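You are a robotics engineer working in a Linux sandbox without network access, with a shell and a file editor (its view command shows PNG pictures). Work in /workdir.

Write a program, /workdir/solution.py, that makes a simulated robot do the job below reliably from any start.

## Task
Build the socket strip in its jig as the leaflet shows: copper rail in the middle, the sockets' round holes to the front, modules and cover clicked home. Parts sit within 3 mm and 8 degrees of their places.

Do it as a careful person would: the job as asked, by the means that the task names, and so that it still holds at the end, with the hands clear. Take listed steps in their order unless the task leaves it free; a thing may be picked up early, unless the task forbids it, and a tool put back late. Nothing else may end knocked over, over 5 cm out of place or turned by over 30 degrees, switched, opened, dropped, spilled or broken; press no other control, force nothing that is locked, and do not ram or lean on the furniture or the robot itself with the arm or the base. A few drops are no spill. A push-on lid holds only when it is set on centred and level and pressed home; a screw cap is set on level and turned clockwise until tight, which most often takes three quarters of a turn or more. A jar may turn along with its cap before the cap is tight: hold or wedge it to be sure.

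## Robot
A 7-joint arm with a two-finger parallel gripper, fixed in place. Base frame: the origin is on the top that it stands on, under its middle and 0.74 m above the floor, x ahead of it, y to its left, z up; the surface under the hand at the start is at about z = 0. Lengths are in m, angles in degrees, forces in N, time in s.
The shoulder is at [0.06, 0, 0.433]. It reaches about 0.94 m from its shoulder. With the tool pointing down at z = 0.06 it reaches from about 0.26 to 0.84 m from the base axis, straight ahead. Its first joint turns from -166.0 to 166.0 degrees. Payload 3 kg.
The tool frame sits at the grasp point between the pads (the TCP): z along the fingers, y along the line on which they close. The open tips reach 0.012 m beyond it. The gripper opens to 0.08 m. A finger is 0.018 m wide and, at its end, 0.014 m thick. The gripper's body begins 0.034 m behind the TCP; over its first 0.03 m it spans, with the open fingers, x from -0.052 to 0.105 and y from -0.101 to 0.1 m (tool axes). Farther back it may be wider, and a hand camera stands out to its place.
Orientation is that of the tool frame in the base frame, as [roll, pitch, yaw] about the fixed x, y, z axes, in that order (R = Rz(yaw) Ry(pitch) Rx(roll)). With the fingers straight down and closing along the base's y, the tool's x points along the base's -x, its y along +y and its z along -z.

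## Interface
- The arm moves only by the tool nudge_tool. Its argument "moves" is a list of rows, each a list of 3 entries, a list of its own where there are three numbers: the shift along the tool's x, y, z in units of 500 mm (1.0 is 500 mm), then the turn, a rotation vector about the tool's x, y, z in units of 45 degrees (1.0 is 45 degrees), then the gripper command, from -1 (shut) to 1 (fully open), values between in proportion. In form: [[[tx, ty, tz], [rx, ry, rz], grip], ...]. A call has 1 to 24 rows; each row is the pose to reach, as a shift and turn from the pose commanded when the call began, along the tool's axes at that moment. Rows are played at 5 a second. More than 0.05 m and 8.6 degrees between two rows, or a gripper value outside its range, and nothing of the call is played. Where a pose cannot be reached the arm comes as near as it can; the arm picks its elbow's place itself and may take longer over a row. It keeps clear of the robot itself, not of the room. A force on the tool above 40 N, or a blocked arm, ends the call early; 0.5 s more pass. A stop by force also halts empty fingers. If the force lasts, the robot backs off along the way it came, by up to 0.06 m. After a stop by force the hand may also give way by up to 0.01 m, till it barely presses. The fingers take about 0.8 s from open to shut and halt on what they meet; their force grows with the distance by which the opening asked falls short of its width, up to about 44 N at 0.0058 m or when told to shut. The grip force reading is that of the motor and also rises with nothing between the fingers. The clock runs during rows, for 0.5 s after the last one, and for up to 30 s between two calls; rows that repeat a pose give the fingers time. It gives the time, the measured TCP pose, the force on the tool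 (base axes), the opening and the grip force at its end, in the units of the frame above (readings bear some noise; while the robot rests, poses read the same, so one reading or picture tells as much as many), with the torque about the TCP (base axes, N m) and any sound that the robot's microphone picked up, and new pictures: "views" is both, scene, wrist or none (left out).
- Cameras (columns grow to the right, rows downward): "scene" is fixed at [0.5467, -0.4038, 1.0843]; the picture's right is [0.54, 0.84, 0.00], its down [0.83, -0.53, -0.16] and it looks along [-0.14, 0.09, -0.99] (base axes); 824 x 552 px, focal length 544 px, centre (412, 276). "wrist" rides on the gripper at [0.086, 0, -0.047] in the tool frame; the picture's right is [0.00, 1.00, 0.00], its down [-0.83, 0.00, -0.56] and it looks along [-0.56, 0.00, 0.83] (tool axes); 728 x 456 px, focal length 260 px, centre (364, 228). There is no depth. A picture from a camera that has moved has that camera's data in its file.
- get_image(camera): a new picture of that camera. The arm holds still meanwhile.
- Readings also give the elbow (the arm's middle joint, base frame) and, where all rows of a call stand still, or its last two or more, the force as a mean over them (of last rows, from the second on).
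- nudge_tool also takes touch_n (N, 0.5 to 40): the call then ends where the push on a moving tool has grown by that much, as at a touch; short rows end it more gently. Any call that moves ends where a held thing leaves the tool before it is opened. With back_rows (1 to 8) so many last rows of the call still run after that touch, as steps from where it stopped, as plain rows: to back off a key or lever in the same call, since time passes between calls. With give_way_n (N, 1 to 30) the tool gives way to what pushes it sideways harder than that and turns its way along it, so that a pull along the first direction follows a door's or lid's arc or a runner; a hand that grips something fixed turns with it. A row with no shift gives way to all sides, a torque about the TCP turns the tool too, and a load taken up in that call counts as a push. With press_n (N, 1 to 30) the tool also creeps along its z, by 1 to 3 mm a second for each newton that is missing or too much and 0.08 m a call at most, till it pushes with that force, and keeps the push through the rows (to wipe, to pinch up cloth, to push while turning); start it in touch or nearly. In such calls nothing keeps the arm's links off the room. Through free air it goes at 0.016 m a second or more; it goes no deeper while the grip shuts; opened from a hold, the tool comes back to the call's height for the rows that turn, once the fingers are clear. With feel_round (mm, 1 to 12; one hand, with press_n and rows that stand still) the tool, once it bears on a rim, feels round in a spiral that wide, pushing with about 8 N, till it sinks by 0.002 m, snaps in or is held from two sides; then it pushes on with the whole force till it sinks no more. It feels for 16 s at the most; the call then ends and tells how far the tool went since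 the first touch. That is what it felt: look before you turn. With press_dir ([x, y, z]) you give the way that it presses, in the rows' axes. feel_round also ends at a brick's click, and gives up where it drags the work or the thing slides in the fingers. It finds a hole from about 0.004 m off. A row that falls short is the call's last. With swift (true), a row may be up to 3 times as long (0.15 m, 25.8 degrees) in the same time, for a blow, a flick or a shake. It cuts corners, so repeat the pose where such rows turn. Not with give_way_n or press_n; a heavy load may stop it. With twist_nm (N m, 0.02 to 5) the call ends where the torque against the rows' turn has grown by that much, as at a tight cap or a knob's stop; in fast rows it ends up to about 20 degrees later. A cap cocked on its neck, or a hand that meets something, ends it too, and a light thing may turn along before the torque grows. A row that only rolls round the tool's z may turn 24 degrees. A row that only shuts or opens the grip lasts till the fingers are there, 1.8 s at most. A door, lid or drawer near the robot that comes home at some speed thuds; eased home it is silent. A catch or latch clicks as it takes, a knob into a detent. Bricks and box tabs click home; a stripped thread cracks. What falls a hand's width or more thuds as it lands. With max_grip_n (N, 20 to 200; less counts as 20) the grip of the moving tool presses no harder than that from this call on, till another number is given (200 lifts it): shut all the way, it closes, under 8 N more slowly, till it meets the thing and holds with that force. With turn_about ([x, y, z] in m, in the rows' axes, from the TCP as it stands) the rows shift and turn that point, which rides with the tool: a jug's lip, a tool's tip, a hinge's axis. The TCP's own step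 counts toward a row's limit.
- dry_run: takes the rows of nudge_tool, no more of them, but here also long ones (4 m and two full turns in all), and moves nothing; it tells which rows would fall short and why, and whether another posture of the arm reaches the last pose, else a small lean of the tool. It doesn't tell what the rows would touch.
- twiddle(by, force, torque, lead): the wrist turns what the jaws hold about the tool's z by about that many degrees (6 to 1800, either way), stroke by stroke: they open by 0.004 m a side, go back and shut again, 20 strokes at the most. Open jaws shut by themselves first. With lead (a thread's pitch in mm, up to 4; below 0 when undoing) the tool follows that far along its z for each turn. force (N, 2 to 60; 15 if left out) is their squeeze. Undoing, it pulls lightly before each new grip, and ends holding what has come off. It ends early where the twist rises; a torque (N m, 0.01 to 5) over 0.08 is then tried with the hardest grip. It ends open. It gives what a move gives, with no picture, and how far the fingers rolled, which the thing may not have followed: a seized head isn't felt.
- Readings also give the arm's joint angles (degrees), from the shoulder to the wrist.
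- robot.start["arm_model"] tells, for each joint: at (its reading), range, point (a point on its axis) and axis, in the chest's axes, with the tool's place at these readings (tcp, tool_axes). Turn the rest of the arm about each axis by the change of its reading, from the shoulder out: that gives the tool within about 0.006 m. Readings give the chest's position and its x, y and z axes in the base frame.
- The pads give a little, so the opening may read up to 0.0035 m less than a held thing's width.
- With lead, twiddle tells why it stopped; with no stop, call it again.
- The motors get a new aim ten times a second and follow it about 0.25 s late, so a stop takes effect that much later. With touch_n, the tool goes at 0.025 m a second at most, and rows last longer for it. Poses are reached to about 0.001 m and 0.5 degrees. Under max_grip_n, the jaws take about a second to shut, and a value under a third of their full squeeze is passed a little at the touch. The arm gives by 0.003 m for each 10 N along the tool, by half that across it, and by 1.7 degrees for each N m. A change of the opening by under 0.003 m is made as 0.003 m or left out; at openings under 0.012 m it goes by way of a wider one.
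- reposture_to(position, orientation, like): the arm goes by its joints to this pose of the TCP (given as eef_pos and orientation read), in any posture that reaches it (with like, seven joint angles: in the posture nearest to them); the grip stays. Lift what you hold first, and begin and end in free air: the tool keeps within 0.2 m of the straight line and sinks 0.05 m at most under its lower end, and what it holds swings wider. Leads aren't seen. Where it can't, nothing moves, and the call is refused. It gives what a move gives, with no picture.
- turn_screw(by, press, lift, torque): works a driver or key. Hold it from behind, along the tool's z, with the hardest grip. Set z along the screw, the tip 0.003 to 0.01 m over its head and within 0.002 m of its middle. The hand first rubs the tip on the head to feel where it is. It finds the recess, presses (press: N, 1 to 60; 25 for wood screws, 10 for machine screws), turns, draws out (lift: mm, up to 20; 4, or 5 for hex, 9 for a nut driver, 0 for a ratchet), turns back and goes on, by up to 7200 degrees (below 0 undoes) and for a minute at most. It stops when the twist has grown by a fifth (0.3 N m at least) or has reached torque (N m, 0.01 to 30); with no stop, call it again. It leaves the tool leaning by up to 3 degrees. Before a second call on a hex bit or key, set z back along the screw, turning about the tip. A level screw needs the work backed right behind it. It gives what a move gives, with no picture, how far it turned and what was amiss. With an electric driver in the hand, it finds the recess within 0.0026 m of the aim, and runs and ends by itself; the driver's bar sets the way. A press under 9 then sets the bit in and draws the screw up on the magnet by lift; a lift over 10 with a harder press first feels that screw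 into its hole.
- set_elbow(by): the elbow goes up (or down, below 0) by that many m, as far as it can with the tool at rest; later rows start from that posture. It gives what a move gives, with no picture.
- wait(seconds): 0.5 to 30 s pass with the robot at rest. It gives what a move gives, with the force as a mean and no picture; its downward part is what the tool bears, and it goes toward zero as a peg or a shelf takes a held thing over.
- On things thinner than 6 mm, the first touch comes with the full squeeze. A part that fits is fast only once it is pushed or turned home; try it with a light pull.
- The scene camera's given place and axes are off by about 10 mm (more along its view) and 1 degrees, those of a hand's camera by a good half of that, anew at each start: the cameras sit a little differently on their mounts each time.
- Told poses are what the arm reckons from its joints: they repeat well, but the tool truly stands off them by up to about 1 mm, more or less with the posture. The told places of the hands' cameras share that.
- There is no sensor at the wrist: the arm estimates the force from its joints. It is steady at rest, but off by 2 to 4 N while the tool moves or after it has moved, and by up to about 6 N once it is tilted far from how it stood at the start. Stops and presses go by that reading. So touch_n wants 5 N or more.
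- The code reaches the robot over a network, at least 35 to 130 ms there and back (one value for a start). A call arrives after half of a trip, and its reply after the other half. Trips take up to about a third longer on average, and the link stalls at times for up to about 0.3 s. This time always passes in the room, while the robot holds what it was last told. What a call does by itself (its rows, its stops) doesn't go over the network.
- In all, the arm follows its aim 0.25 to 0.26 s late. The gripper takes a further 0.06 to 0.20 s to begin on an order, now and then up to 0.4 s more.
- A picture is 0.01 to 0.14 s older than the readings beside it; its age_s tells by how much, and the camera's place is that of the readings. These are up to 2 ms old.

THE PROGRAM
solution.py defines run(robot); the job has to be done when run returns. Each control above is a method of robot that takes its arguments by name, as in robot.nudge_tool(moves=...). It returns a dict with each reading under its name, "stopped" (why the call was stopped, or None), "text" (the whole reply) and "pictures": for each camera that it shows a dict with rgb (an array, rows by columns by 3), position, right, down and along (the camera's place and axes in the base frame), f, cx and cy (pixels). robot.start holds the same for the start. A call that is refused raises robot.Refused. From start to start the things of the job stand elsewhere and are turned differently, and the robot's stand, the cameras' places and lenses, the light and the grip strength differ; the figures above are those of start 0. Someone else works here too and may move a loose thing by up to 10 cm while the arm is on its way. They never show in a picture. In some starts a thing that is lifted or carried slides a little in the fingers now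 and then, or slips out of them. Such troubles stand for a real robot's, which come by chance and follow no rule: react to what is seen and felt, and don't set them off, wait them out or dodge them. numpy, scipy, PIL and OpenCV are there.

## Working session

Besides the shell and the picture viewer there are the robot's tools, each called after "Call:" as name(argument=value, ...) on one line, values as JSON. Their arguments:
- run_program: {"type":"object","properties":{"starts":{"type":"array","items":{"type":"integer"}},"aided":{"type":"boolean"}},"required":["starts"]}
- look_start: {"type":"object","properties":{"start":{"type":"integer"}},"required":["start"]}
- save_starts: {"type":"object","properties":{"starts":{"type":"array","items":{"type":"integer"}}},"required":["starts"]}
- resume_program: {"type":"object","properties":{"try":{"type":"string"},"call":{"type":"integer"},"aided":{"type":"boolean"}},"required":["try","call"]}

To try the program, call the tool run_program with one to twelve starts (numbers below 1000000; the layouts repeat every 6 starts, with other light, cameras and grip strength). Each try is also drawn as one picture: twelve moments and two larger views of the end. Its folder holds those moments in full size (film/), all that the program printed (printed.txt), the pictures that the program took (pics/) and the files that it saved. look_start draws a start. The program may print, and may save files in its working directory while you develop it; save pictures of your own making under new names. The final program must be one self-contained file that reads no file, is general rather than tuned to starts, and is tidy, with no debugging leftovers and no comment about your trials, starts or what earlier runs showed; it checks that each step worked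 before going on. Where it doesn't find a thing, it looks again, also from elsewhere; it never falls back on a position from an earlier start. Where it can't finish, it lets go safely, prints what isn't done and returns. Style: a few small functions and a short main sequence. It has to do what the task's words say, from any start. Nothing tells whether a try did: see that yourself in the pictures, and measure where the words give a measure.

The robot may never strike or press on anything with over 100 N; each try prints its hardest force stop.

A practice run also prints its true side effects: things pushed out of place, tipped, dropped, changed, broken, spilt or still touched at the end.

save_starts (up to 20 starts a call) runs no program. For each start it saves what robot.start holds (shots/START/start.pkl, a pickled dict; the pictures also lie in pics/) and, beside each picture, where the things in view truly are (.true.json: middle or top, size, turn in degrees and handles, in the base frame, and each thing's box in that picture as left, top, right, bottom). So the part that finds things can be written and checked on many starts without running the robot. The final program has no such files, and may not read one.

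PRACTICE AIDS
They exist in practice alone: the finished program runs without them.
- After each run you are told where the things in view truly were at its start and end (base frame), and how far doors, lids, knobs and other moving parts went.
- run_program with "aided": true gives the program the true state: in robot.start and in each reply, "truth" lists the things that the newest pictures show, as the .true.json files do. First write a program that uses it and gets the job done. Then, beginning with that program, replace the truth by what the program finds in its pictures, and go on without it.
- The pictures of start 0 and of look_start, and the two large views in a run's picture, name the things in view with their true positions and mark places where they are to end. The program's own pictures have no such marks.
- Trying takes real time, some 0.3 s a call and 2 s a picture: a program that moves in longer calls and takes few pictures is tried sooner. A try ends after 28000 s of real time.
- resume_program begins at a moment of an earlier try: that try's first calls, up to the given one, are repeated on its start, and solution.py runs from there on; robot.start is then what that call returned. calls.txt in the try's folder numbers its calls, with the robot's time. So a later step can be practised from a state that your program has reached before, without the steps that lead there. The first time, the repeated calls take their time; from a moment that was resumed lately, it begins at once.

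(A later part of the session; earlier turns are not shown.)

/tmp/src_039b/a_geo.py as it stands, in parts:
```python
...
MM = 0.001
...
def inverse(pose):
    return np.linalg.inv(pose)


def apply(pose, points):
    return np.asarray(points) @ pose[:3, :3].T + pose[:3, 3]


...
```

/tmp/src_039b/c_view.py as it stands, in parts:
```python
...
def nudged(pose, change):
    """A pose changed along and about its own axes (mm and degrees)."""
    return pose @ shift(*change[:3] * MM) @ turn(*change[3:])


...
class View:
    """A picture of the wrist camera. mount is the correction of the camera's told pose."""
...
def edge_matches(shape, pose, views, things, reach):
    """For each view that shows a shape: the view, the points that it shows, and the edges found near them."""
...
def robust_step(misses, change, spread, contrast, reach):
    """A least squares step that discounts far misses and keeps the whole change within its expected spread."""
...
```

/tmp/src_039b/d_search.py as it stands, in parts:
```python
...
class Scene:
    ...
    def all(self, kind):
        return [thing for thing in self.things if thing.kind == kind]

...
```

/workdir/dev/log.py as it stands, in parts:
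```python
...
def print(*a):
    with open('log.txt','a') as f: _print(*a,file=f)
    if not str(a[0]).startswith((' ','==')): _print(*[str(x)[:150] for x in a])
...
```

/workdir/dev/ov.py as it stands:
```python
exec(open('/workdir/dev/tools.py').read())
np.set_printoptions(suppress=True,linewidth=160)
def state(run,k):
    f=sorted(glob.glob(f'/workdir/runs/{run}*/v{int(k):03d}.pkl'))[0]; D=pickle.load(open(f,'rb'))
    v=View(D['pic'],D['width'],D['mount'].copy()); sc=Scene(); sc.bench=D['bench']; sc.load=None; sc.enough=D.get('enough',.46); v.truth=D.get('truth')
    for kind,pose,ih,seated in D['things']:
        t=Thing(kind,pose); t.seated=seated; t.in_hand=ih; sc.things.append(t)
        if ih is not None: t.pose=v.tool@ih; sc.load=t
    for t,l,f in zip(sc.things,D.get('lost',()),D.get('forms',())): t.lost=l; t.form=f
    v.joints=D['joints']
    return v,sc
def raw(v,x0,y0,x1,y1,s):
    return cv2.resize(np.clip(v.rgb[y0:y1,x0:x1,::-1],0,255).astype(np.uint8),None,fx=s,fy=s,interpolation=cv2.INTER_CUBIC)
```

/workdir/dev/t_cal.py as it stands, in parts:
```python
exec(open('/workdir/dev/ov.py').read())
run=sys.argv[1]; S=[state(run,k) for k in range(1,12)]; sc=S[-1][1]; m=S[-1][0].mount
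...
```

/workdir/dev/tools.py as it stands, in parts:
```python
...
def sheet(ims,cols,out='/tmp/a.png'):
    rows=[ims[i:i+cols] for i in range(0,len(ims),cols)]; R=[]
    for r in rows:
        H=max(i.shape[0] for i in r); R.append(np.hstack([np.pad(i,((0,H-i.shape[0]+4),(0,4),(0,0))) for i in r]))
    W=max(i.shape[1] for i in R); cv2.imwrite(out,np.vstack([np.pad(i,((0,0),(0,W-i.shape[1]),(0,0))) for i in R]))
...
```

```bash
cd /workdir; cat > dev/t_lens.py <<'E'
exec(open('/workdir/dev/ov.py').read())
X=np.zeros(4)
def project(self, points):
    local = apply(inverse(self.camera), points); flat=local[..., :2] / np.maximum(local[..., 2:], 1e-3)
    r2=np.minimum((flat**2).sum(-1,keepdims=True),4)
    return flat*(1+X[0]/100+X[1]/100*r2) * self.focal + self.centre+X[2:]
View.project=project
def cal(V,J,m,sp):
    # params: jig xy z yaw, mount 6, lens 4
    spread=np.r_[8,8,sp[4],0,0,4,8,8,8,1,1,1,sp[:4]]+1e-6; ch=np.zeros(16); ch[6:12]=m; P=J.pose
    def misses(c):
        m[:]=c[6:12]; X[:]=c[12:]; T=nudged(P,c[:6])
        return np.concatenate([((v.project(apply(T,p))-pl)*n).sum(1) for v,p,pl,n,_ in M])
    for reach in (6,4,2.5,2.5,1.5,1.5,1.5):
        m[:]=ch[6:12]; X[:]=ch[12:]
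        M=edge_matches(J.shape,nudged(P,ch[:6]),V,(),reach); con=np.concatenate([x[4] for x in M])
        ch=ch+robust_step(misses,ch,spread,con,reach); sh=np.mean(con*np.exp(-misses(ch)**2))
    return ch,sh
for run in sys.argv[1:]:
    S=[state(run,k) for k in range(1,12)]; sc=S[-1][1]; m0=S[-1][0].mount.copy(); V=[v for v,_ in S]; J=sc.all('jig')[0]; out=f'{run} f{V[0].focal}'
    for name,sp in (('none',(0,0,0,0,0)),('f',(2,0,0,0,0)),('k',(0,2,0,0,0)),('c',(0,0,3,3,0)),('z',(0,0,0,0,4)),('fk',(2,2,0,0,0)),('all',(2,2,3,3,4))):
        m=m0.copy()
        for v in V: v.mount=m
        ch,sh=cal(V,J,m,np.array(sp,float)); x=np.r_[ch[12:],ch[2]][np.array(sp)>0]
        out+=f' | {name} {sh:.3f} {x.round(2) if len(x) else ""}'
    print(out.replace('  ',' '),flush=True)
E
(python dev/t_lens.py 039_start49 039_start52 039_start54 039_start44 039_start46 039_start37 039_start53 > /tmp/p1.txt 2>&1 & python dev/t_lens.py 036_start36 036_start42 036_start33 036_start38 036_start43 036_start35 036_start30 > /tmp/p2.txt 2>&1; wait); cat /tmp/p1.txt /tmp/p2.txt
```

```text
039_start49 f259.5 | none 0.532 | f 0.535 [-1.1] | k 0.524 [-0.71] | c 0.553 [0.22 3.76] | z 0.599 [-4.48] | fk 0.552 [-1.01 -0.44] | all 0.605 [-0.22 -0.17 0.06 0.07 -3.87]
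039_start52 f259.5 | none 0.622 | f 0.626 [-0.37] | k 0.622 [-0.09] | c 0.624 [-0.03 0.65] | z 0.622 [-0.45] | fk 0.626 [-0.35 -0.02] | all 0.626 [-0.38 -0.02 -0.01 -0.14 -0.03]
039_start54 f259.5 | none 0.627 | f 0.630 [-0.38] | k 0.638 [-0.5] | c 0.638 [0.13 2.34] | z 0.627 [-0.8] | fk 0.643 [-0.39 -0.42] | all 0.650 [-0.06 -0.33 0.11 1.52 0.02]
039_start44 f259.5 | none 0.657 | f 0.658 [0.22] | k 0.660 [0.17] | c 0.681 [-1.59 -1.26] | z 0.659 [0.42] | fk 0.660 [0.22 0.15] | all 0.684 [-0.39 0.05 -1.62 -1.19 0.51]
039_start46 f259.5 | none 0.767 | f 0.772 [-0.31] | k 0.769 [-0.11] | c 0.777 [-0.22 0.95] | z 0.771 [-0.65] | fk 0.773 [-0.28 -0.06] | all 0.776 [-0.09 -0.01 -0.23 0.56 -0.27]
039_start37 f259.5 | none 0.783 | f 0.786 [-0.2] | k 0.784 [-0.1] | c 0.786 [-0.26 0.46] | z 0.783 [0.04] | fk 0.786 [-0.17 -0.05] | all 0.791 [-0.17 -0.07 -0.28 0.25 0.45]
039_start53 f259.5 | none 0.752 | f 0.752 [-0.18] | k 0.752 [-0.08] | c 0.752 [-0.11 0.4 ] | z 0.752 [-0.27] | fk 0.753 [-0.15 -0.05] | all 0.753 [-0.12 -0.04 -0.09 0.04 -0.09]
036_start36 f259.5 | none 0.623 | f 0.632 [-0.57] | k 0.622 [-0.1] | c 0.632 [-0.65 0.92] | z 0.628 [-0.87] | fk 0.631 [-0.56 -0.01] | all 0.634 [-0.47 -0.03 -0.61 -0.36 -0.39]
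036_start42 f259.5 | none 0.635 | f 0.646 [-0.54] | k 0.640 [-0.19] | c 0.644 [-0.34 1. ] | z 0.636 [-0.27] | fk 0.647 [-0.49 -0.06] | all 0.649 [-0.58 -0.08 -0.33 0.1  0.49]
036_start33 f259.5 | none 0.667 | f 0.667 [-0.15] | k 0.666 [-0.07] | c 0.671 [-0.52 0.6 ] | z 0.666 [0.1] | fk 0.667 [-0.12 -0.05] | all 0.674 [ 0.01 -0.04 -0.54 1.04 0.63]
036_start38 f259.5 | none 0.717 | f 0.718 [0.01] | k 0.717 [0.03] | c 0.718 [-0.26 0.08] | z 0.722 [0.55] | fk 0.718 [-0.01 0.03] | all 0.725 [-0.  -0.  -0.25 0.75 0.94]
036_start43 f259.5 | none 0.654 | f 0.655 [-0.09] | k 0.654 [0.01] | c 0.655 [ 0.56 -0.06] | z 0.657 [0.61] | fk 0.655 [-0.11 0.03] | all 0.665 [-0.29 -0.  0.47 0.39 1.14]
036_start35 f259.5 | none 0.768 | f 0.776 [-0.42] | k 0.783 [-0.35] | c 0.781 [0.03 1.41] | z 0.775 [-0.65] | fk 0.787 [-0.32 -0.29] | all 0.789 [-0.25 -0.27 0.14 0.37 0.09]
036_start30 f259.5 | none 0.664 | f 0.675 [-0.54] | k 0.676 [-0.3] | c 0.679 [-0.13 1.57] | z 0.675 [-1.09] | fk 0.682 [-0.4 -0.23] | all 0.683 [-0.2 -0.17 -0.09 0.53 -0.34]
```

```bash
cd /workdir; python - <<'E'
exec(open('/workdir/dev/ov.py').read())
ims=[]
def draw(v):
    x0,y0,x1,y1,s=270,310,460,456,2.6
    im=raw(v,x0,y0,x1,y1,s)
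    for side in (-1,1):
        P=np.array([(9,6*side,12),(9,6*side,-9),(9,20*side,-9),(9,20*side,12)])*MM
        px=(v.project(apply(v.tool,P))-[x0,y0]+.5)*s-.5
        cv2.polylines(im,[np.int32(px*8)],True,(0,255,0),1,cv2.LINE_AA,3)
    return im
for run in ('039_start37','039_start46','039_start53','039_start44','039_start49'):
    v,sc=state(run,10); ims.append(draw(v))
v.mount[:]=[9.98,-5.04,12.63,-0.36,0.2,0.45]; ims.append(draw(v))
sheet(ims,3)
E
```

```text
(no output)
```

View /tmp/a.png

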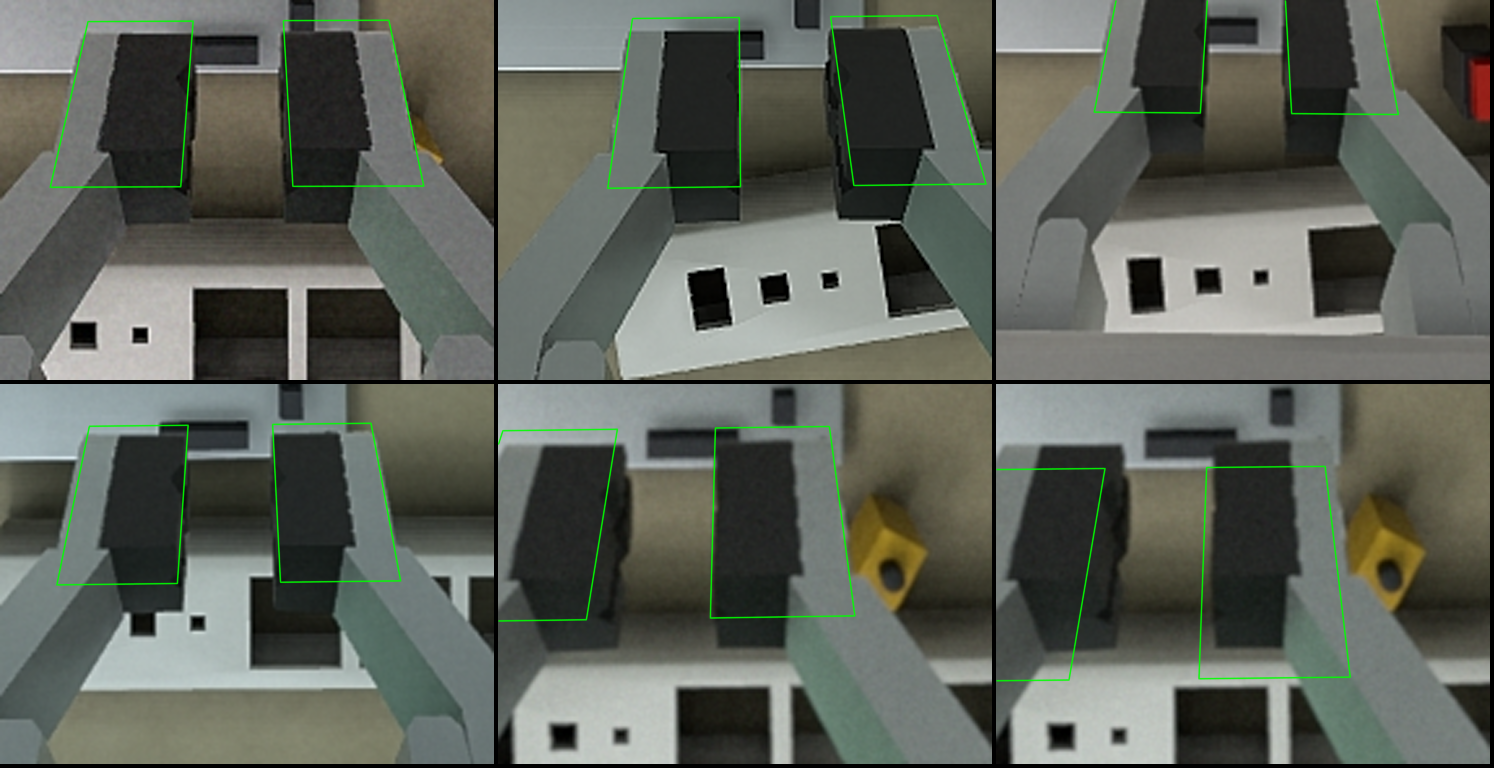

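```bash
cd /workdir; ls; wc -l src/*; cat src/d_search.py
```

```text
__pycache__
dev
old
pics
runs
shots
solution.py
src
start0
   57 src/a_geo.py
   88 src/b_model.py
  136 src/b_parts.py
  124 src/c_view.py
  191 src/d_search.py
  303 src/e_plan.py
   79 src/f_arm.py
  397 src/g_job.py
 1375 total


# ---------------------------------------------------------------- finding things

ON_TABLE, ANYHOW = (8, 8, 0, 0, 0, 4), (8, 8, 4, 2, 2, 4)  # freedoms for fit


def blurred(image, sigma):
    return cv2.GaussianBlur(np.float32(image), (0, 0), sigma)


def tint(rgb):
    """A colour apart from its brightness."""
    level = np.log(rgb + 5)
    return level - level.mean(axis=-1, keepdims=True)


def painted(view, kind):
    """Which pixels have the colour of a kind of thing."""
    hue, tolerance, palest, richest, darkest, lightest = PAINTS[kind]
    hues, saturations, values = cv2.split(cv2.cvtColor(blurred(view.rgb, 0.7), cv2.COLOR_RGB2HSV))
    values /= np.median(values)
    return ((np.abs((hues - hue + 180) % 360 - 180) <= tolerance) & (saturations >= palest) & (saturations <= richest)
            & (values >= darkest) & (values <= lightest))


def grain(view, sigma, things, level):
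    """Strength and direction of the edges round each pixel, as the square of a complex number.
    The edges of the fingers and of known things that stand above a level are left out."""
    across, down = (cv2.Sobel(view.colour, cv2.CV_32F, *axis, scale=1 / 8) for axis in ((1, 0), (0, 1)))
    field = ((down - 1j * across) ** 2).sum(axis=2) / ((across ** 2 + down ** 2).sum(axis=2) + 4 ** 2)
    coarse = np.mgrid[2:field.shape[1]:4, 2:field.shape[0]:4].T
    free = view.sees(view.on_level(coarse.reshape(-1, 2), level + MM), things, margin=0).reshape(coarse.shape[:2])
    field *= cv2.erode(cv2.resize(np.float32(free), field.shape[::-1]), np.ones((3, 3)))
    return np.pad(blurred(field.real, sigma) + 1j * blurred(field.imag, sigma), 1)


def agreement(view, field, points, tangents):
    """How well each row of edge points follows the edges in a picture."""
    pixels = view.project(points)
    along = (view.project(points + tangents * MM) - pixels) @ [1, -1j]
    columns, rows = np.clip(pixels + 1.5, 0, np.array(field.shape[::-1]) - 1).astype(int).transpose(2, 0, 1)
    return (field[rows, columns] * np.exp(2j * np.angle(along))).real.mean(axis=1)


def distinct(pairs, spots, distance, count):
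    """The first few pairs of a spot's and a yaw's number that aren't near an earlier one, or its half turn."""
    kept = []
    while len(pairs) and len(kept) < count:
        spot, yaw = pairs[0]
        kept.append((spot, yaw))
        apart = np.linalg.norm(spots[pairs[:, 0]] - spots[spot], axis=1) > distance
        pairs = pairs[apart | ((pairs[:, 1] - yaw + 3) % 36 > 6)]
    return kept


def slid_to_end(view, pose):
    """A held rail's pose, slid along it to where its colour ends against the grey shell."""
    side = np.sign(apply(inverse(pose), view.camera[:3, 3])[0])
    places = np.arange(65, 135, 0.1)
    places = places[view.sees(apply(pose, np.outer(places, [side * MM, 0, 0])), margin=1)]
    line = np.outer(places, [side * MM, 0, 0])
    foot = np.array([view.project(apply(pose @ shift(y=y * MM), line)) for y in (-1, 0, 1)])
    red, _, blue = cv2.remap(blurred(view.rgb, 0.8), np.float32(foot), None, cv2.INTER_CUBIC).mean(axis=0).T
    warmth = np.log((red + 10) / (blue + 10))
    rough = places[np.argmax(np.cumsum(np.clip(warmth - np.median(warmth[-30:]) - 0.2, -0.15, 0.15)))]
    end = places[np.argmin(np.gradient(red - blue) * (np.abs(places - rough) < 1))]
    return pose @ shift((end - 97.5) * side * MM)


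class Thing:
    """form is the thing's kind, except for a rail that lies on its side."""

    def __init__(self, kind, pose):
        self.kind, self.form, self.pose = kind, kind, pose
        self.in_hand = self.origin = None
        self.seated = self.lost = self.hunted = False

    @property
    def shape(self):
        return SHAPES[self.form]


class Scene:
    """The things that have been found, the colour of the table under them, and the share
    of a thing's edges that has to be seen in this light for it to count as found."""

    def __init__(self):
        self.things, self.vacant, self.bench, self.enough = [], [], None, 0.4

    def all(self, kind):
        return [thing for thing in self.things if thing.kind == kind]

    def solids(self, *left_out):
        """The (boxes, pose) of everything whose place is known."""
        return [(STAND, np.eye(4))] + [(thing.shape.solids, thing.pose) for thing in self.things
                                       if thing not in left_out and not thing.lost]

    def spots(self, view, thing, anchor, pitch, radius):
        """Places near a thing's last one that have its colour, with table round about."""
        breadth = np.ptp(thing.shape.solids[0], axis=0)[:2].min() * view.focal / (view.camera[2, 3] - anchor[2])
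        bare = np.zeros(view.rgb.shape[:2], bool)
        if self.bench is not None:
            bare = np.linalg.norm(tint(blurred(view.rgb, 1)) - self.bench, axis=2) < 0.08
        likely = blurred(painted(view, thing.kind) & ~bare, max(0.3 * breadth, pitch / 2))[::pitch, ::pitch] > 0.15
        if self.bench is not None and not thing.lost:
            likely &= blurred(bare[::pitch, ::pitch], max(breadth, 10) / pitch) > 0.1
        spots = view.on_level(np.argwhere(likely)[:, ::-1] * pitch, anchor[2])
        spots = spots[np.linalg.norm((spots - thing.pose[:3, 3])[:, :2], axis=1) < radius]
        return spots[view.sees(spots, self.solids(thing))]

    def guesses(self, view, thing, rest, radius):
        """The poses, lying in one way on the table, that agree best with a picture."""
        shape, body = thing.shape, thing.shape.solids[0]
        anchor = apply(rest, np.r_[body.mean(axis=0)[:2], body[1, 2]])
        pitch = int(max(2, np.linalg.norm(np.ptp(shape.bounds, axis=0)) * view.focal / view.camera[2, 3] / 45))
        spots = self.spots(view, thing, anchor, pitch, radius)
        if not len(spots):
            return []
        shown = shape.shows([0, 0, 1], rest)
        swing = 45 if thing.kind == "leaflet" else 180
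        turns = np.array([turn(z=yaw_of(thing.pose) + yaw) @ shift(*-anchor) @ rest for yaw in range(-swing, swing, 5)])
        points = np.array([apply(pose, shape.points[shown]) for pose in turns])
        tangents = shape.tangents[shown] @ turns[:, :3, :3].transpose(0, 2, 1)
        field = grain(view, 0.7 * pitch, self.solids(thing), rest[2, 3])
        pairs = np.indices((len(spots), len(turns))).reshape(2, -1).T
        for samples, kept in ((16, 8000), (160, 2000)):
            some = np.linspace(0, shown.sum() - 1, samples).astype(int)
            scores = [agreement(view, field, spots[spot, None] + points[:, some][yaw], tangents[:, some][yaw])
                      for spot, yaw in (part.T for part in np.array_split(pairs, len(pairs) * samples // 10 ** 5 + 1))]
            pairs = pairs[np.argsort(-np.concatenate(scores))[:kept]]
        apart = 0.3 * np.ptp(shape.bounds, axis=0)[:2].min()
        return [shift(*spots[spot]) @ turns[yaw] for spot, yaw in distinct(pairs, spots, apart, 4)]

    def shine(self, rail, pose, metal, views):
        """The share of a rail's length that shows a metal's colour where no other thing accounts for it."""
        spine = apply(pose, np.linspace([-0.09, 0, 0], [0.09, 0, 0]) + [0, 0, 0.85 * rail.shape.bounds[1, 2]])
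        others = [(solids + np.outer(SIDES, [0, 2.5, 1]) * MM, frame) for solids, frame in self.solids(rail)]
        pixels = [view.project(spine[view.sees(spine, others)]).astype(int).T for view in views]
        coloured = sum(painted(view, metal)[rows, columns].sum() for view, (columns, rows) in zip(views, pixels))
        return coloured / max(1, sum(view.sees(spine).sum() for view in views))

    def plausible(self, thing, pose, views):
        """Whether a thing can lie at a pose; a lost rail mustn't be taken for one of the others."""
        if gap(thing.shape.solids, pose, self.solids(thing)) < -4 * MM:
            return False
        return not (thing.lost and thing.kind in RAILS) or self.shine(thing, pose, thing.kind, views) > 0.25

    def best_fit(self, thing, poses, views, freedom=ON_TABLE):
        """Fits a thing from several poses, then from the winner's twins. Gives the best pose and its share."""
        def best(starts):
            fits = [fit(thing.shape, start, views, freedom, self.solids(thing)) for start in starts]
            fits.sort(key=lambda result: -result[1])
            return next((result for result in fits if self.plausible(thing, result[0], views)), (thing.pose, 0.0))

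        pose, share = best(poses)
        if share > 0.25:
            pose, share = best([pose] + [pose @ twin for twin in TWINS.get(thing.form, ())])
        if thing.form in TWO_WAY and pose[:3, 0] @ thing.pose[:3, 0] < 0:
            pose = pose @ turn(z=180)
        return pose, share

    def find(self, thing, views, radius):
        """Looks for a thing within a radius of its pose, and corrects the pose if it is found."""
        for view in views:
            guesses = self.guesses(view, thing, RESTS.get(thing.kind, np.eye(4)), radius)
            guesses = [fit(thing.shape, guess, [view], ON_TABLE)[0] for guess in guesses]
            pose, share = self.best_fit(thing, guesses + [thing.pose] * (thing in self.things), views)
            if share > self.enough * (1.35 if thing.kind == "leaflet" else 1):
                thing.pose = pose
                return True
        return False

    def recover(self, thing, views):
        """Looks for a lost thing; it may have fallen onto others, and onto its side."""
        tumbles, levels = (TUMBLES, (0, 11)) if thing.kind in MODULES else (TUMBLES[:1], (0, 7, 13, 20))
        results = []
        for thing.form in (thing.kind, FLAT) if thing.kind in RAILS else (thing.kind,):
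            rests = [shift(z=level * MM) @ thing.shape.resting(tumble) for tumble in tumbles for level in levels]
            guesses = [guess for rest in rests for guess in self.guesses(views[0], thing, rest, 0.4)]
            results.append((*self.best_fit(thing, guesses, views, ANYHOW), thing.form))
        pose, share, thing.form = max(results, key=lambda result: result[1])
        if share > self.enough:
            thing.pose, thing.lost = pose, False
        return not thing.lost

    def learn_bench(self, view, jig):
        """Takes the table's colour from a band round the jig."""
        band = apply(jig.pose, Shape(jig.shape.solids, outline(440, 130, -8)).points)
        columns, rows = view.project(band[view.sees(band)]).astype(int).T
        self.bench = np.median(tint(view.rgb[rows, columns]), axis=0)
```

```bash
cd /workdir; cat src/g_job.py
```

```text
# ---------------------------------------------------------------- the job

JIG_STATIONS = (  # the camera's x, y, z in the jig's frame, the hand's heading and its pitch
    (0, -0.03, 0.3, 270, 25), (0, -0.05, 0.2, 270, 0), (0, -0.03, 0.16, 225, 0),
    (-0.1, 0, 0.14, 180, 0), (0, 0.03, 0.2, 135, 0), (0, 0.05, 0.2, 90, 0),
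)
TABLE_STATIONS = ((-0.15, 0, 0.3, 150, 34), (0.15, 0.08, 0.3, 90, 34), (0.15, -0.08, 0.3, 270, 34))
HUNT_STATIONS = [(x, y, z, heading, 25) for z in (0.2, 0.3) for x, y, heading in (
    (0.05, -0.1, 90), (0, 0, 270), (-0.05, -0.1, 180), (-0.05, 0, 90), (0.05, 0, 180))]
FIRST_TOUCH = {"socket": 5.5 * MM}  # how far above its seat a part meets its catches
SILENT = ("shell", "boot")  # these go home without a snap
RAIL_TOUCH = 25.5 * MM  # the tool's height over a rail's foot when the shut fingers touch its top
NUDGES = [shift(x * MM, y * MM) for x, y in (  # offsets for one attempt after another
    (0, 0), (-0.7, 0), (0.7, 0), (0, 0), (0, 0.7), (0, -0.7), (-1.4, 0), (1.4, 0))]


class Failure(Exception):
    """The job can't be finished."""


class Assembly:
    """The job. base is what the next part goes into, first the jig and then the shell; load is the held part."""

    def __init__(self, robot):
        self.robot, self.arm, self.scene = robot, Arm(robot), Scene()
        self.planner = Planner(self.arm.chain, self.scene)
        self.base = self.load = None

    # ---- getting about

    def travel(self, goal):
        """Takes the tool to a pose by a clear route."""
        route = self.planner.route(self.arm.joints, goal, self.arm.width, self.load)
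        if route is None:
            raise Mishap("there is no clear way")
        for joints in route:
            arrived = self.arm.swing(joints)
            self.check_load()
            if not arrived:
                raise Mishap("the arm didn't get there")

    def check_load(self):
        """Follows the held part. If the fingers are empty, it is taken to lie somewhere below them."""
        if part := self.load:
            part.pose = self.arm.pose @ part.in_hand
            if self.arm.emptied or self.arm.width < np.ptp(part.shape.solids[0], axis=0).min() / 2 + MM:
                part.pose, part.lost, self.load = levelled(part.pose), True, None
                raise Mishap("the fingers are empty")

    def views_from(self, stations):
        """Pictures from those of the tool's poses that it can get to."""
        for pose in stations:
            with contextlib.suppress(Mishap):
                self.travel(pose)
                yield self.arm.look()

    # ---- finding the kit

    def overviews(self):
        """Pictures from high above the work that the room's camera looks at, then from beside it."""
        camera = self.robot.start["pictures"]["scene"]
        middle = camera["position"] - np.multiply(camera["along"], camera["position"][2] / camera["along"][2])
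        shoulder = shift(*self.arm.chain.points[0, :2])
        bearing = np.degrees(np.arctan2(*(middle - shoulder[:3, 3])[1::-1]))
        self.arm.opening = 12 * MM
        self.arm.move(raised(self.arm.aim, max(0, 0.42 - self.arm.aim[2, 3])))
        return self.views_from(station(shoulder @ turn(z=bearing + side), 0.45, 0, 0.55, heading, 34)
                               for side in (0, 15, -15) for heading in (90, 270))

    def find_jig(self, more):
        """Finds the jig in two pictures taken opposite ways round. It lies halfway between
        where they show it, and the difference gives a first correction of the camera's mount."""
        for views in zip(more, more):
            jig, twin = Thing("jig", np.eye(4)), Thing("jig", np.eye(4))
            if self.scene.find(jig, views[:1], 1.0) and self.scene.find(twin, views[1:], 1.0):
                error = (twin.pose - jig.pose)[:3, 3] / 2
                if np.linalg.norm(error) > 40 * MM or jig.pose[:3, 0] @ twin.pose[:3, 0] < 0.99:
                    continue
                jig.pose, self.arm.mount[:3] = shift(*error) @ jig.pose, error @ views[0].told[:3, :3] / MM
                self.base, self.scene.things = jig, [jig]
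                self.scene.learn_bench(views[0], jig)
                return list(views)
        raise Failure("the jig wasn't found")

    def calibrate(self, views):
        """Corrects the camera's mount and the jig's pose, and learns how well edges show."""
        jig = self.base
        jig.pose, share = fit(jig.shape, jig.pose, views, ON_TABLE, self.scene.solids(jig),
                              reaches=(8, 6, 4, 2.5, 1.5, 1.5), calibrate=True)
        self.scene.enough = 0.64 * share
        if share < 0.45:
            raise Failure("the jig couldn't be measured")

    def discover(self, kind, views, more):
        """Adds a thing to the scene; takes more pictures until one shows it."""
        thing = Thing(kind, self.base.pose)
        while not self.scene.find(thing, views, 0.7):
            views.insert(0, next(more, None))
            if views[0] is None:
                raise Failure(f"the {kind} wasn't found")
        self.scene.things.append(thing)

    def survey(self):
        """Finds the jig, calibrates the camera on it, then finds the rest of the kit."""
        more = self.overviews()
        views = self.find_jig(more)
        self.calibrate(views)
        self.discover("leaflet", views, more)
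        for view in self.views_from(station(self.base.pose, *place) for place in JIG_STATIONS):
            views.append(view)
            self.calibrate(views)
        self.calibrate(views)
        views[:0] = self.views_from(station(self.base.pose, *place) for place in TABLE_STATIONS)
        more = self.views_from(station(self.base.pose, x, y, 0.25, heading, 34) for heading in (270, 180, 90)
                               for x in (0.25, -0.25, 0) for y in (-0.08, 0.1))
        for kind in ("rack", "cover", *(step[0] for step in STEPS if step[0] not in ("cover", *RAILS))):
            self.discover(kind, views, more)
        self.find_rails(views)

    def find_rails(self, views):
        """Measures the rail in each slot of the rack; the reddest is the copper one."""
        rails = [Thing("brass", self.scene.all("rack")[0].pose @ shift(0, y * MM, 6 * MM)) for y in (-30, 0, 30)]
        for rail in rails:
            rail.pose, share = self.scene.best_fit(rail, [rail.pose @ shift(x * MM) for x in range(-16, 17, 4)], views)
            rail.lost = share < 0.6 * self.scene.enough
        redness = [np.subtract(*(self.scene.shine(rail, rail.pose, metal, views) for metal in RAILS)) for rail in rails]
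        rails[np.argmax(redness)].kind = "copper"
        self.scene.things += rails

    def hunt(self, part):
        """Looks round about for a part that isn't where it was."""
        frame = shift(*part.pose[:2, 3]) @ turn(z=yaw_of(self.base.pose))
        self.arm.opening, views = 12 * MM, []
        self.arm.move(backed(self.arm.aim, 20 * MM))
        for view in itertools.islice(self.views_from(station(frame, *place) for place in HUNT_STATIONS), 7):
            views.insert(0, view)
            if len(views) > 2 and self.scene.recover(part, views):
                break
        part.hunted = not part.lost
        if part.hunted and part.kind in RAILS:
            self.measure_rail(part, views)

    def measure_rail(self, rail, views):
        """Measures a fallen rail from close by on both sides; it may lean on something."""
        frame = raised(levelled(rail.pose), rail.pose[2, 3])
        close = list(self.views_from(station(frame, 0, 0.05 * side, 0.1, 180 - 90 * side, 0) for side in SIDES))
        leaning = [raised(frame @ turn(z=yaw) @ turn(x=-45), 3 * MM) for yaw in (0, 180) if rail.form == FLAT]
        rail.pose, _ = self.scene.best_fit(rail, [rail.pose, *leaning], close + views[:2 - len(close)], ANYHOW)

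    # ---- moving parts

    def choose(self, kind, seat):
        """A loose part of a kind with a plan for it. A fallen one may be in the way and goes first;
        flat rails and parts near the arm's base are the hardest and go last."""
        for part in self.scene.all(kind):
            if part.lost:
                self.hunt(part)
        loose = [part for part in self.scene.all(kind) if not (part.seated or part.lost)]
        if not loose:
            raise Failure(f"the {kind} is lost")
        shoulder = self.arm.chain.points[0, :2]
        loose.sort(key=lambda part: (part.form == FLAT, not part.hunted, -np.linalg.norm(part.pose[:2, 3] - shoulder)))
        for self.planner.margin, part in itertools.product((2.5 * MM, 1.2 * MM), loose):
            if plan := self.planner.plan(part, part.pose, seat):
                return part, *plan
        return loose[-1], None, None

    def make_room(self, part, seat):
        """Drags a rail that the fingers can't get round under their shut tips."""
        self.planner.margin = 2.5 * MM
        path = part.kind in RAILS and self.planner.drag(part, seat)
        if not path:
            raise Failure(f"the {part.kind} can't be reached")
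        start, part.lost = path[0], True
        self.travel(backed(start))
        self.arm.grip(0)
        self.arm.move(backed(start, 5 * MM), step=0.02, rest=1)
        self.arm.move(start, step=0.003)
        self.arm.move(start, rest=6, press_n=7)
        for pose in path[1:]:
            if not self.arm.move(pose, step=0.008, press_n=7):
                break
        self.arm.aim = self.arm.pose
        self.arm.move(backed(self.arm.aim), step=0.02)

    def approach(self, part, grasp):
        """Hovers over a part and measures it. Tells whether it still lies as the grasp was planned."""
        expected = part.pose
        self.travel(backed(part.pose @ grasp.pose))
        self.arm.grip(min(80 * MM, grasp.opening + 10 * MM))
        view = self.arm.look()
        if part.kind in RAILS:
            pose, share = fit(part.shape, expected, [view], (0, 3, 0, 0, 0, 1), self.scene.solids(part), axes=expected)
            if seen := share > 0.8 * self.scene.enough:
                part.pose = pose
        else:
            seen = self.scene.find(part, [view], 0.15)
        part.lost, part.hunted = not (seen or part.hunted), False
        if part.lost:
            return False
        change = inverse(expected) @ part.pose
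        return (np.linalg.norm(change[:3, 3]) < 12 * MM and np.linalg.norm(turn_of(change)) < 8
                and self.planner.allows(part, part.pose, grasp.pose, grasp.opening, slack=MM))

    def take(self, part, grasp):
        """Grips a part and lifts it. The place that the shell leaves is free for stopovers."""
        goal = part.pose @ grasp.pose
        self.arm.opening = grasp.opening
        self.arm.settle(backed(goal))
        if not self.arm.move(goal, step=0.01, touch_n=12):
            grasp.cost += 15
            raise Mishap("the hand met something")
        if part.form == FLAT:
            self.arm.move(raised(goal, -1.5 * MM))
        self.arm.grip(0)
        if self.arm.width > grasp.width + 8 * MM:
            self.let_go(grasp.opening)
            part.lost = True
            raise Mishap("it is too wide between the fingers")
        self.arm.emptied = False
        part.in_hand, part.origin, self.load = inverse(grasp.held), part.pose, part
        if part.kind == "shell":
            self.scene.vacant = [part.pose @ shift(x) for x in (0, 0.06, -0.06, 0.12, -0.12)]
        self.check_load()
        self.arm.move(backed(goal), step=0.02)
        self.check_load()

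    def let_go(self, opening):
        self.arm.grip(opening)
        self.load = None
        self.arm.move(backed(self.arm.aim), step=0.02)

    def set_down(self, part, release, rest, opening):
        """Lets the held part go at one pose, from which it comes to rest at another."""
        goal = release @ inverse(part.in_hand)
        self.travel(raised(goal, HOVER))
        self.arm.move(raised(goal, 10 * MM))
        self.arm.move(raised(goal, -MM), step=0.005, touch_n=8)
        self.check_load()
        self.let_go(max(opening, 24 * MM))
        part.pose, part.lost = rest, part.form == FLAT

    def measure_load(self, view):
        """Corrects the held part's place in the hand; it can slide and swivel between the pads."""
        part = self.load
        shape = part.shape.squashed(view.opening) if part.kind == "boot" else part.shape
        held = view.tool @ part.in_hand
        pose, share = fit(shape, held, [view], (1, 0.5, 0.5, 0.3, 0.3, 0.5), reaches=(5, 3, 1.5, 1.5), axes=view.tool)
        if part.kind in RAILS:
            part.pose = slid_to_end(view, pose)
        else:
            slides = [fit(shape, raised(held, -drop * MM), [view], (4, 0.5, 2, 0.3, 4, 0.5), axes=view.tool,
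                          reaches=(reach, 6, 4, 2.5, 1.5, 1.5)) for drop in range(-2, 13, 2) for reach in (6, 14)]
            slid, slid_share = max(slides, key=lambda result: result[1])
            part.pose = slid if slid_share > max(share + 0.08, 0.8 * self.scene.enough) else pose
        part.in_hand = inverse(view.tool) @ part.pose

    def measure_base(self, view):
        """Corrects the pose of the base, and with it those of the parts that sit in it."""
        pose, share = fit(self.base.shape, self.base.pose, [view], (1, 1, 0, 0, 0, 0.3),
                          self.scene.solids(self.base), reaches=(4, 2.5, 1.5, 1.5))
        if share > 0.3:
            change = pose @ inverse(self.base.pose)
            for thing in self.scene.things:
                if thing.seated or thing is self.base:
                    thing.pose = change @ thing.pose

    def push_home(self, part, goal):
        """Pushes the held part down in small steps; the arm's lag tells the force. Tells whether it went home."""
        touch = FIRST_TOUCH.get(part.kind, 1.5 * MM)
        self.arm.move(raised(goal, touch), step=0.01, touch_n=12)
        while not self.arm.snapped:
            height, lag = self.arm.pose[2, 3] - goal[2, 3], self.arm.pose[2, 3] - self.arm.aim[2, 3]
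            if part.kind in SILENT and lag > 2.5 * MM and height < 1.5 * MM:
                return True
            if lag > (4.5 * MM if height > touch + 2 * MM else 10.5 * MM) or height < -8 * MM:
                self.arm.move(self.arm.aim, rest=3)
                self.arm.move(raised(goal, height), rest=2)
                return self.arm.snapped
            self.arm.move(raised(goal, self.arm.aim[2, 3] - goal[2, 3] - 2 * MM))
            self.check_load()
        return True

    def insert(self, part, grasp, place, nudge):
        """Lines the held part up over its place in the base, puts it in and lets go."""
        self.travel(backed(self.base.pose @ place @ grasp.release))
        view = self.arm.look()
        self.measure_load(view)
        self.measure_base(view)
        goal = self.base.pose @ nudge @ place @ inverse(part.in_hand)
        self.arm.settle(raised(goal, 40 * MM))
        self.arm.snapped = False
        if part.kind in RAILS:
            done = self.arm.settle(raised(goal, 5.3 * MM), step=0.01, touch_n=12)
        else:
            done = self.push_home(part, goal)
        self.check_load()
        if not done:
            self.arm.move(raised(goal, HOVER), step=0.02)
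            raise Mishap("it didn't go in")
        self.let_go(grasp.opening)
        part.pose = self.base.pose @ place

    def height_at(self, touch):
        """How far above a pose the shut fingers meet something."""
        self.arm.move(raised(touch, 12 * MM))
        self.arm.move(raised(touch, -1.5 * MM), step=0.005, rest=1)
        height = self.arm.pose[2, 3] - touch[2, 3]
        self.arm.move(raised(touch, 12 * MM))
        return height

    def bed_rail(self, place, grasp):
        """Feels whether both ends of a rail are down. A high end is pinched into line and drawn off its perch."""
        middle = self.base.pose @ place @ shift(z=RAIL_TOUCH) @ turn(z=grasp.heading) @ DOWN
        for draw in (0, 2, 2, -3, None):
            self.arm.opening = 0
            heights = [self.height_at(middle @ shift(x)) for x in (-0.05, 0.05)]
            bedded = max(heights) < 2 * MM and np.ptp(heights) < 1.5 * MM
            if bedded or draw is None:
                self.arm.move(raised(self.arm.aim, HOVER - 12 * MM))
                return bedded
            side = np.sign(heights[1] - heights[0])
            pinch = raised(middle @ shift(side * 0.05), 1.5 * MM)
            self.arm.opening = grasp.opening
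            self.arm.move(raised(pinch, 10 * MM), rest=1)
            self.arm.settle(pinch, step=0.005)
            self.arm.grip(0)
            self.arm.settle(pinch @ shift(-side * draw * MM))
            self.arm.grip(grasp.opening)
            self.arm.move(raised(pinch, 10 * MM))

    def sits(self, part, place):
        """Checks in a picture that a part is in its place; where the picture doesn't tell, its snap does."""
        view = self.arm.look()
        self.measure_base(view)
        pose, share = fit(part.shape, self.base.pose @ place, [view], (2, 2, 2, 1, 1, 1), self.scene.solids(part))
        error = inverse(self.base.pose @ place) @ pose
        part.pose = self.base.pose @ place
        if share < 0.7 * self.scene.enough:
            return self.arm.snapped
        return np.abs(error[:3, 3]).max() < (2.8 + self.arm.snapped) * MM and np.linalg.norm(turn_of(error)) < 5

    def install(self, kind, place):
        """Puts one part of a kind in its place. A part that keeps jamming is put back and gripped anew."""
        nudges = itertools.cycle(NUDGES)
        for attempt in range(20):
            try:
                if not self.load:
                    part, grasp, stopover = self.choose(kind, self.base.pose @ place)
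                    if grasp is None:
                        self.make_room(part, self.base.pose @ place)
                    if grasp is None or not self.approach(part, grasp):
                        continue
                    self.take(part, grasp)
                if stopover is not None:
                    self.set_down(part, *stopover, grasp.opening)
                    continue
                self.insert(part, grasp, place, next(nudges))
                if kind in RAILS and not self.bed_rail(place, grasp) or not self.sits(part, place):
                    part.lost = True
                    raise Mishap("it isn't in its place")
                part.seated = True
                if kind == "shell":
                    self.base = part
                return
            except Mishap as mishap:
                print(f"{kind}: {mishap}")
                if not self.load:
                    self.arm.move(backed(self.arm.aim, max(0, 0.075 - self.arm.aim[2, 3])))
                elif attempt % 4 == 3 and kind not in RAILS:
                    stopover = part.origin, part.origin
        raise Failure(f"the {kind} couldn't be put in")

    def stand_down(self):
        """Puts a held part back where it came from, or else down where it is, and lifts the hand clear."""
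        with contextlib.suppress(Mishap, self.robot.Refused):
            if self.load:
                self.set_down(self.load, self.load.origin, self.load.origin, self.arm.width + 10 * MM)
        if self.load:
            self.arm.move(raised(self.arm.aim, -self.arm.aim[2, 3]), touch_n=8)
            self.let_go(self.arm.width + 10 * MM)
        self.arm.move(raised(self.arm.aim, 0.1))


def run(robot):
    job, steps = Assembly(robot), list(STEPS)
    try:
        job.survey()
        while steps:
            kind, *place = steps[0]
            job.install(kind, shift(*np.multiply(place, MM)))
            del steps[0]
    except (Failure, robot.Refused) as failure:
        print(f"Stopped, as {failure}. Not put in: {', '.join(step[0] for step in steps)}.")
    job.stand_down()
```

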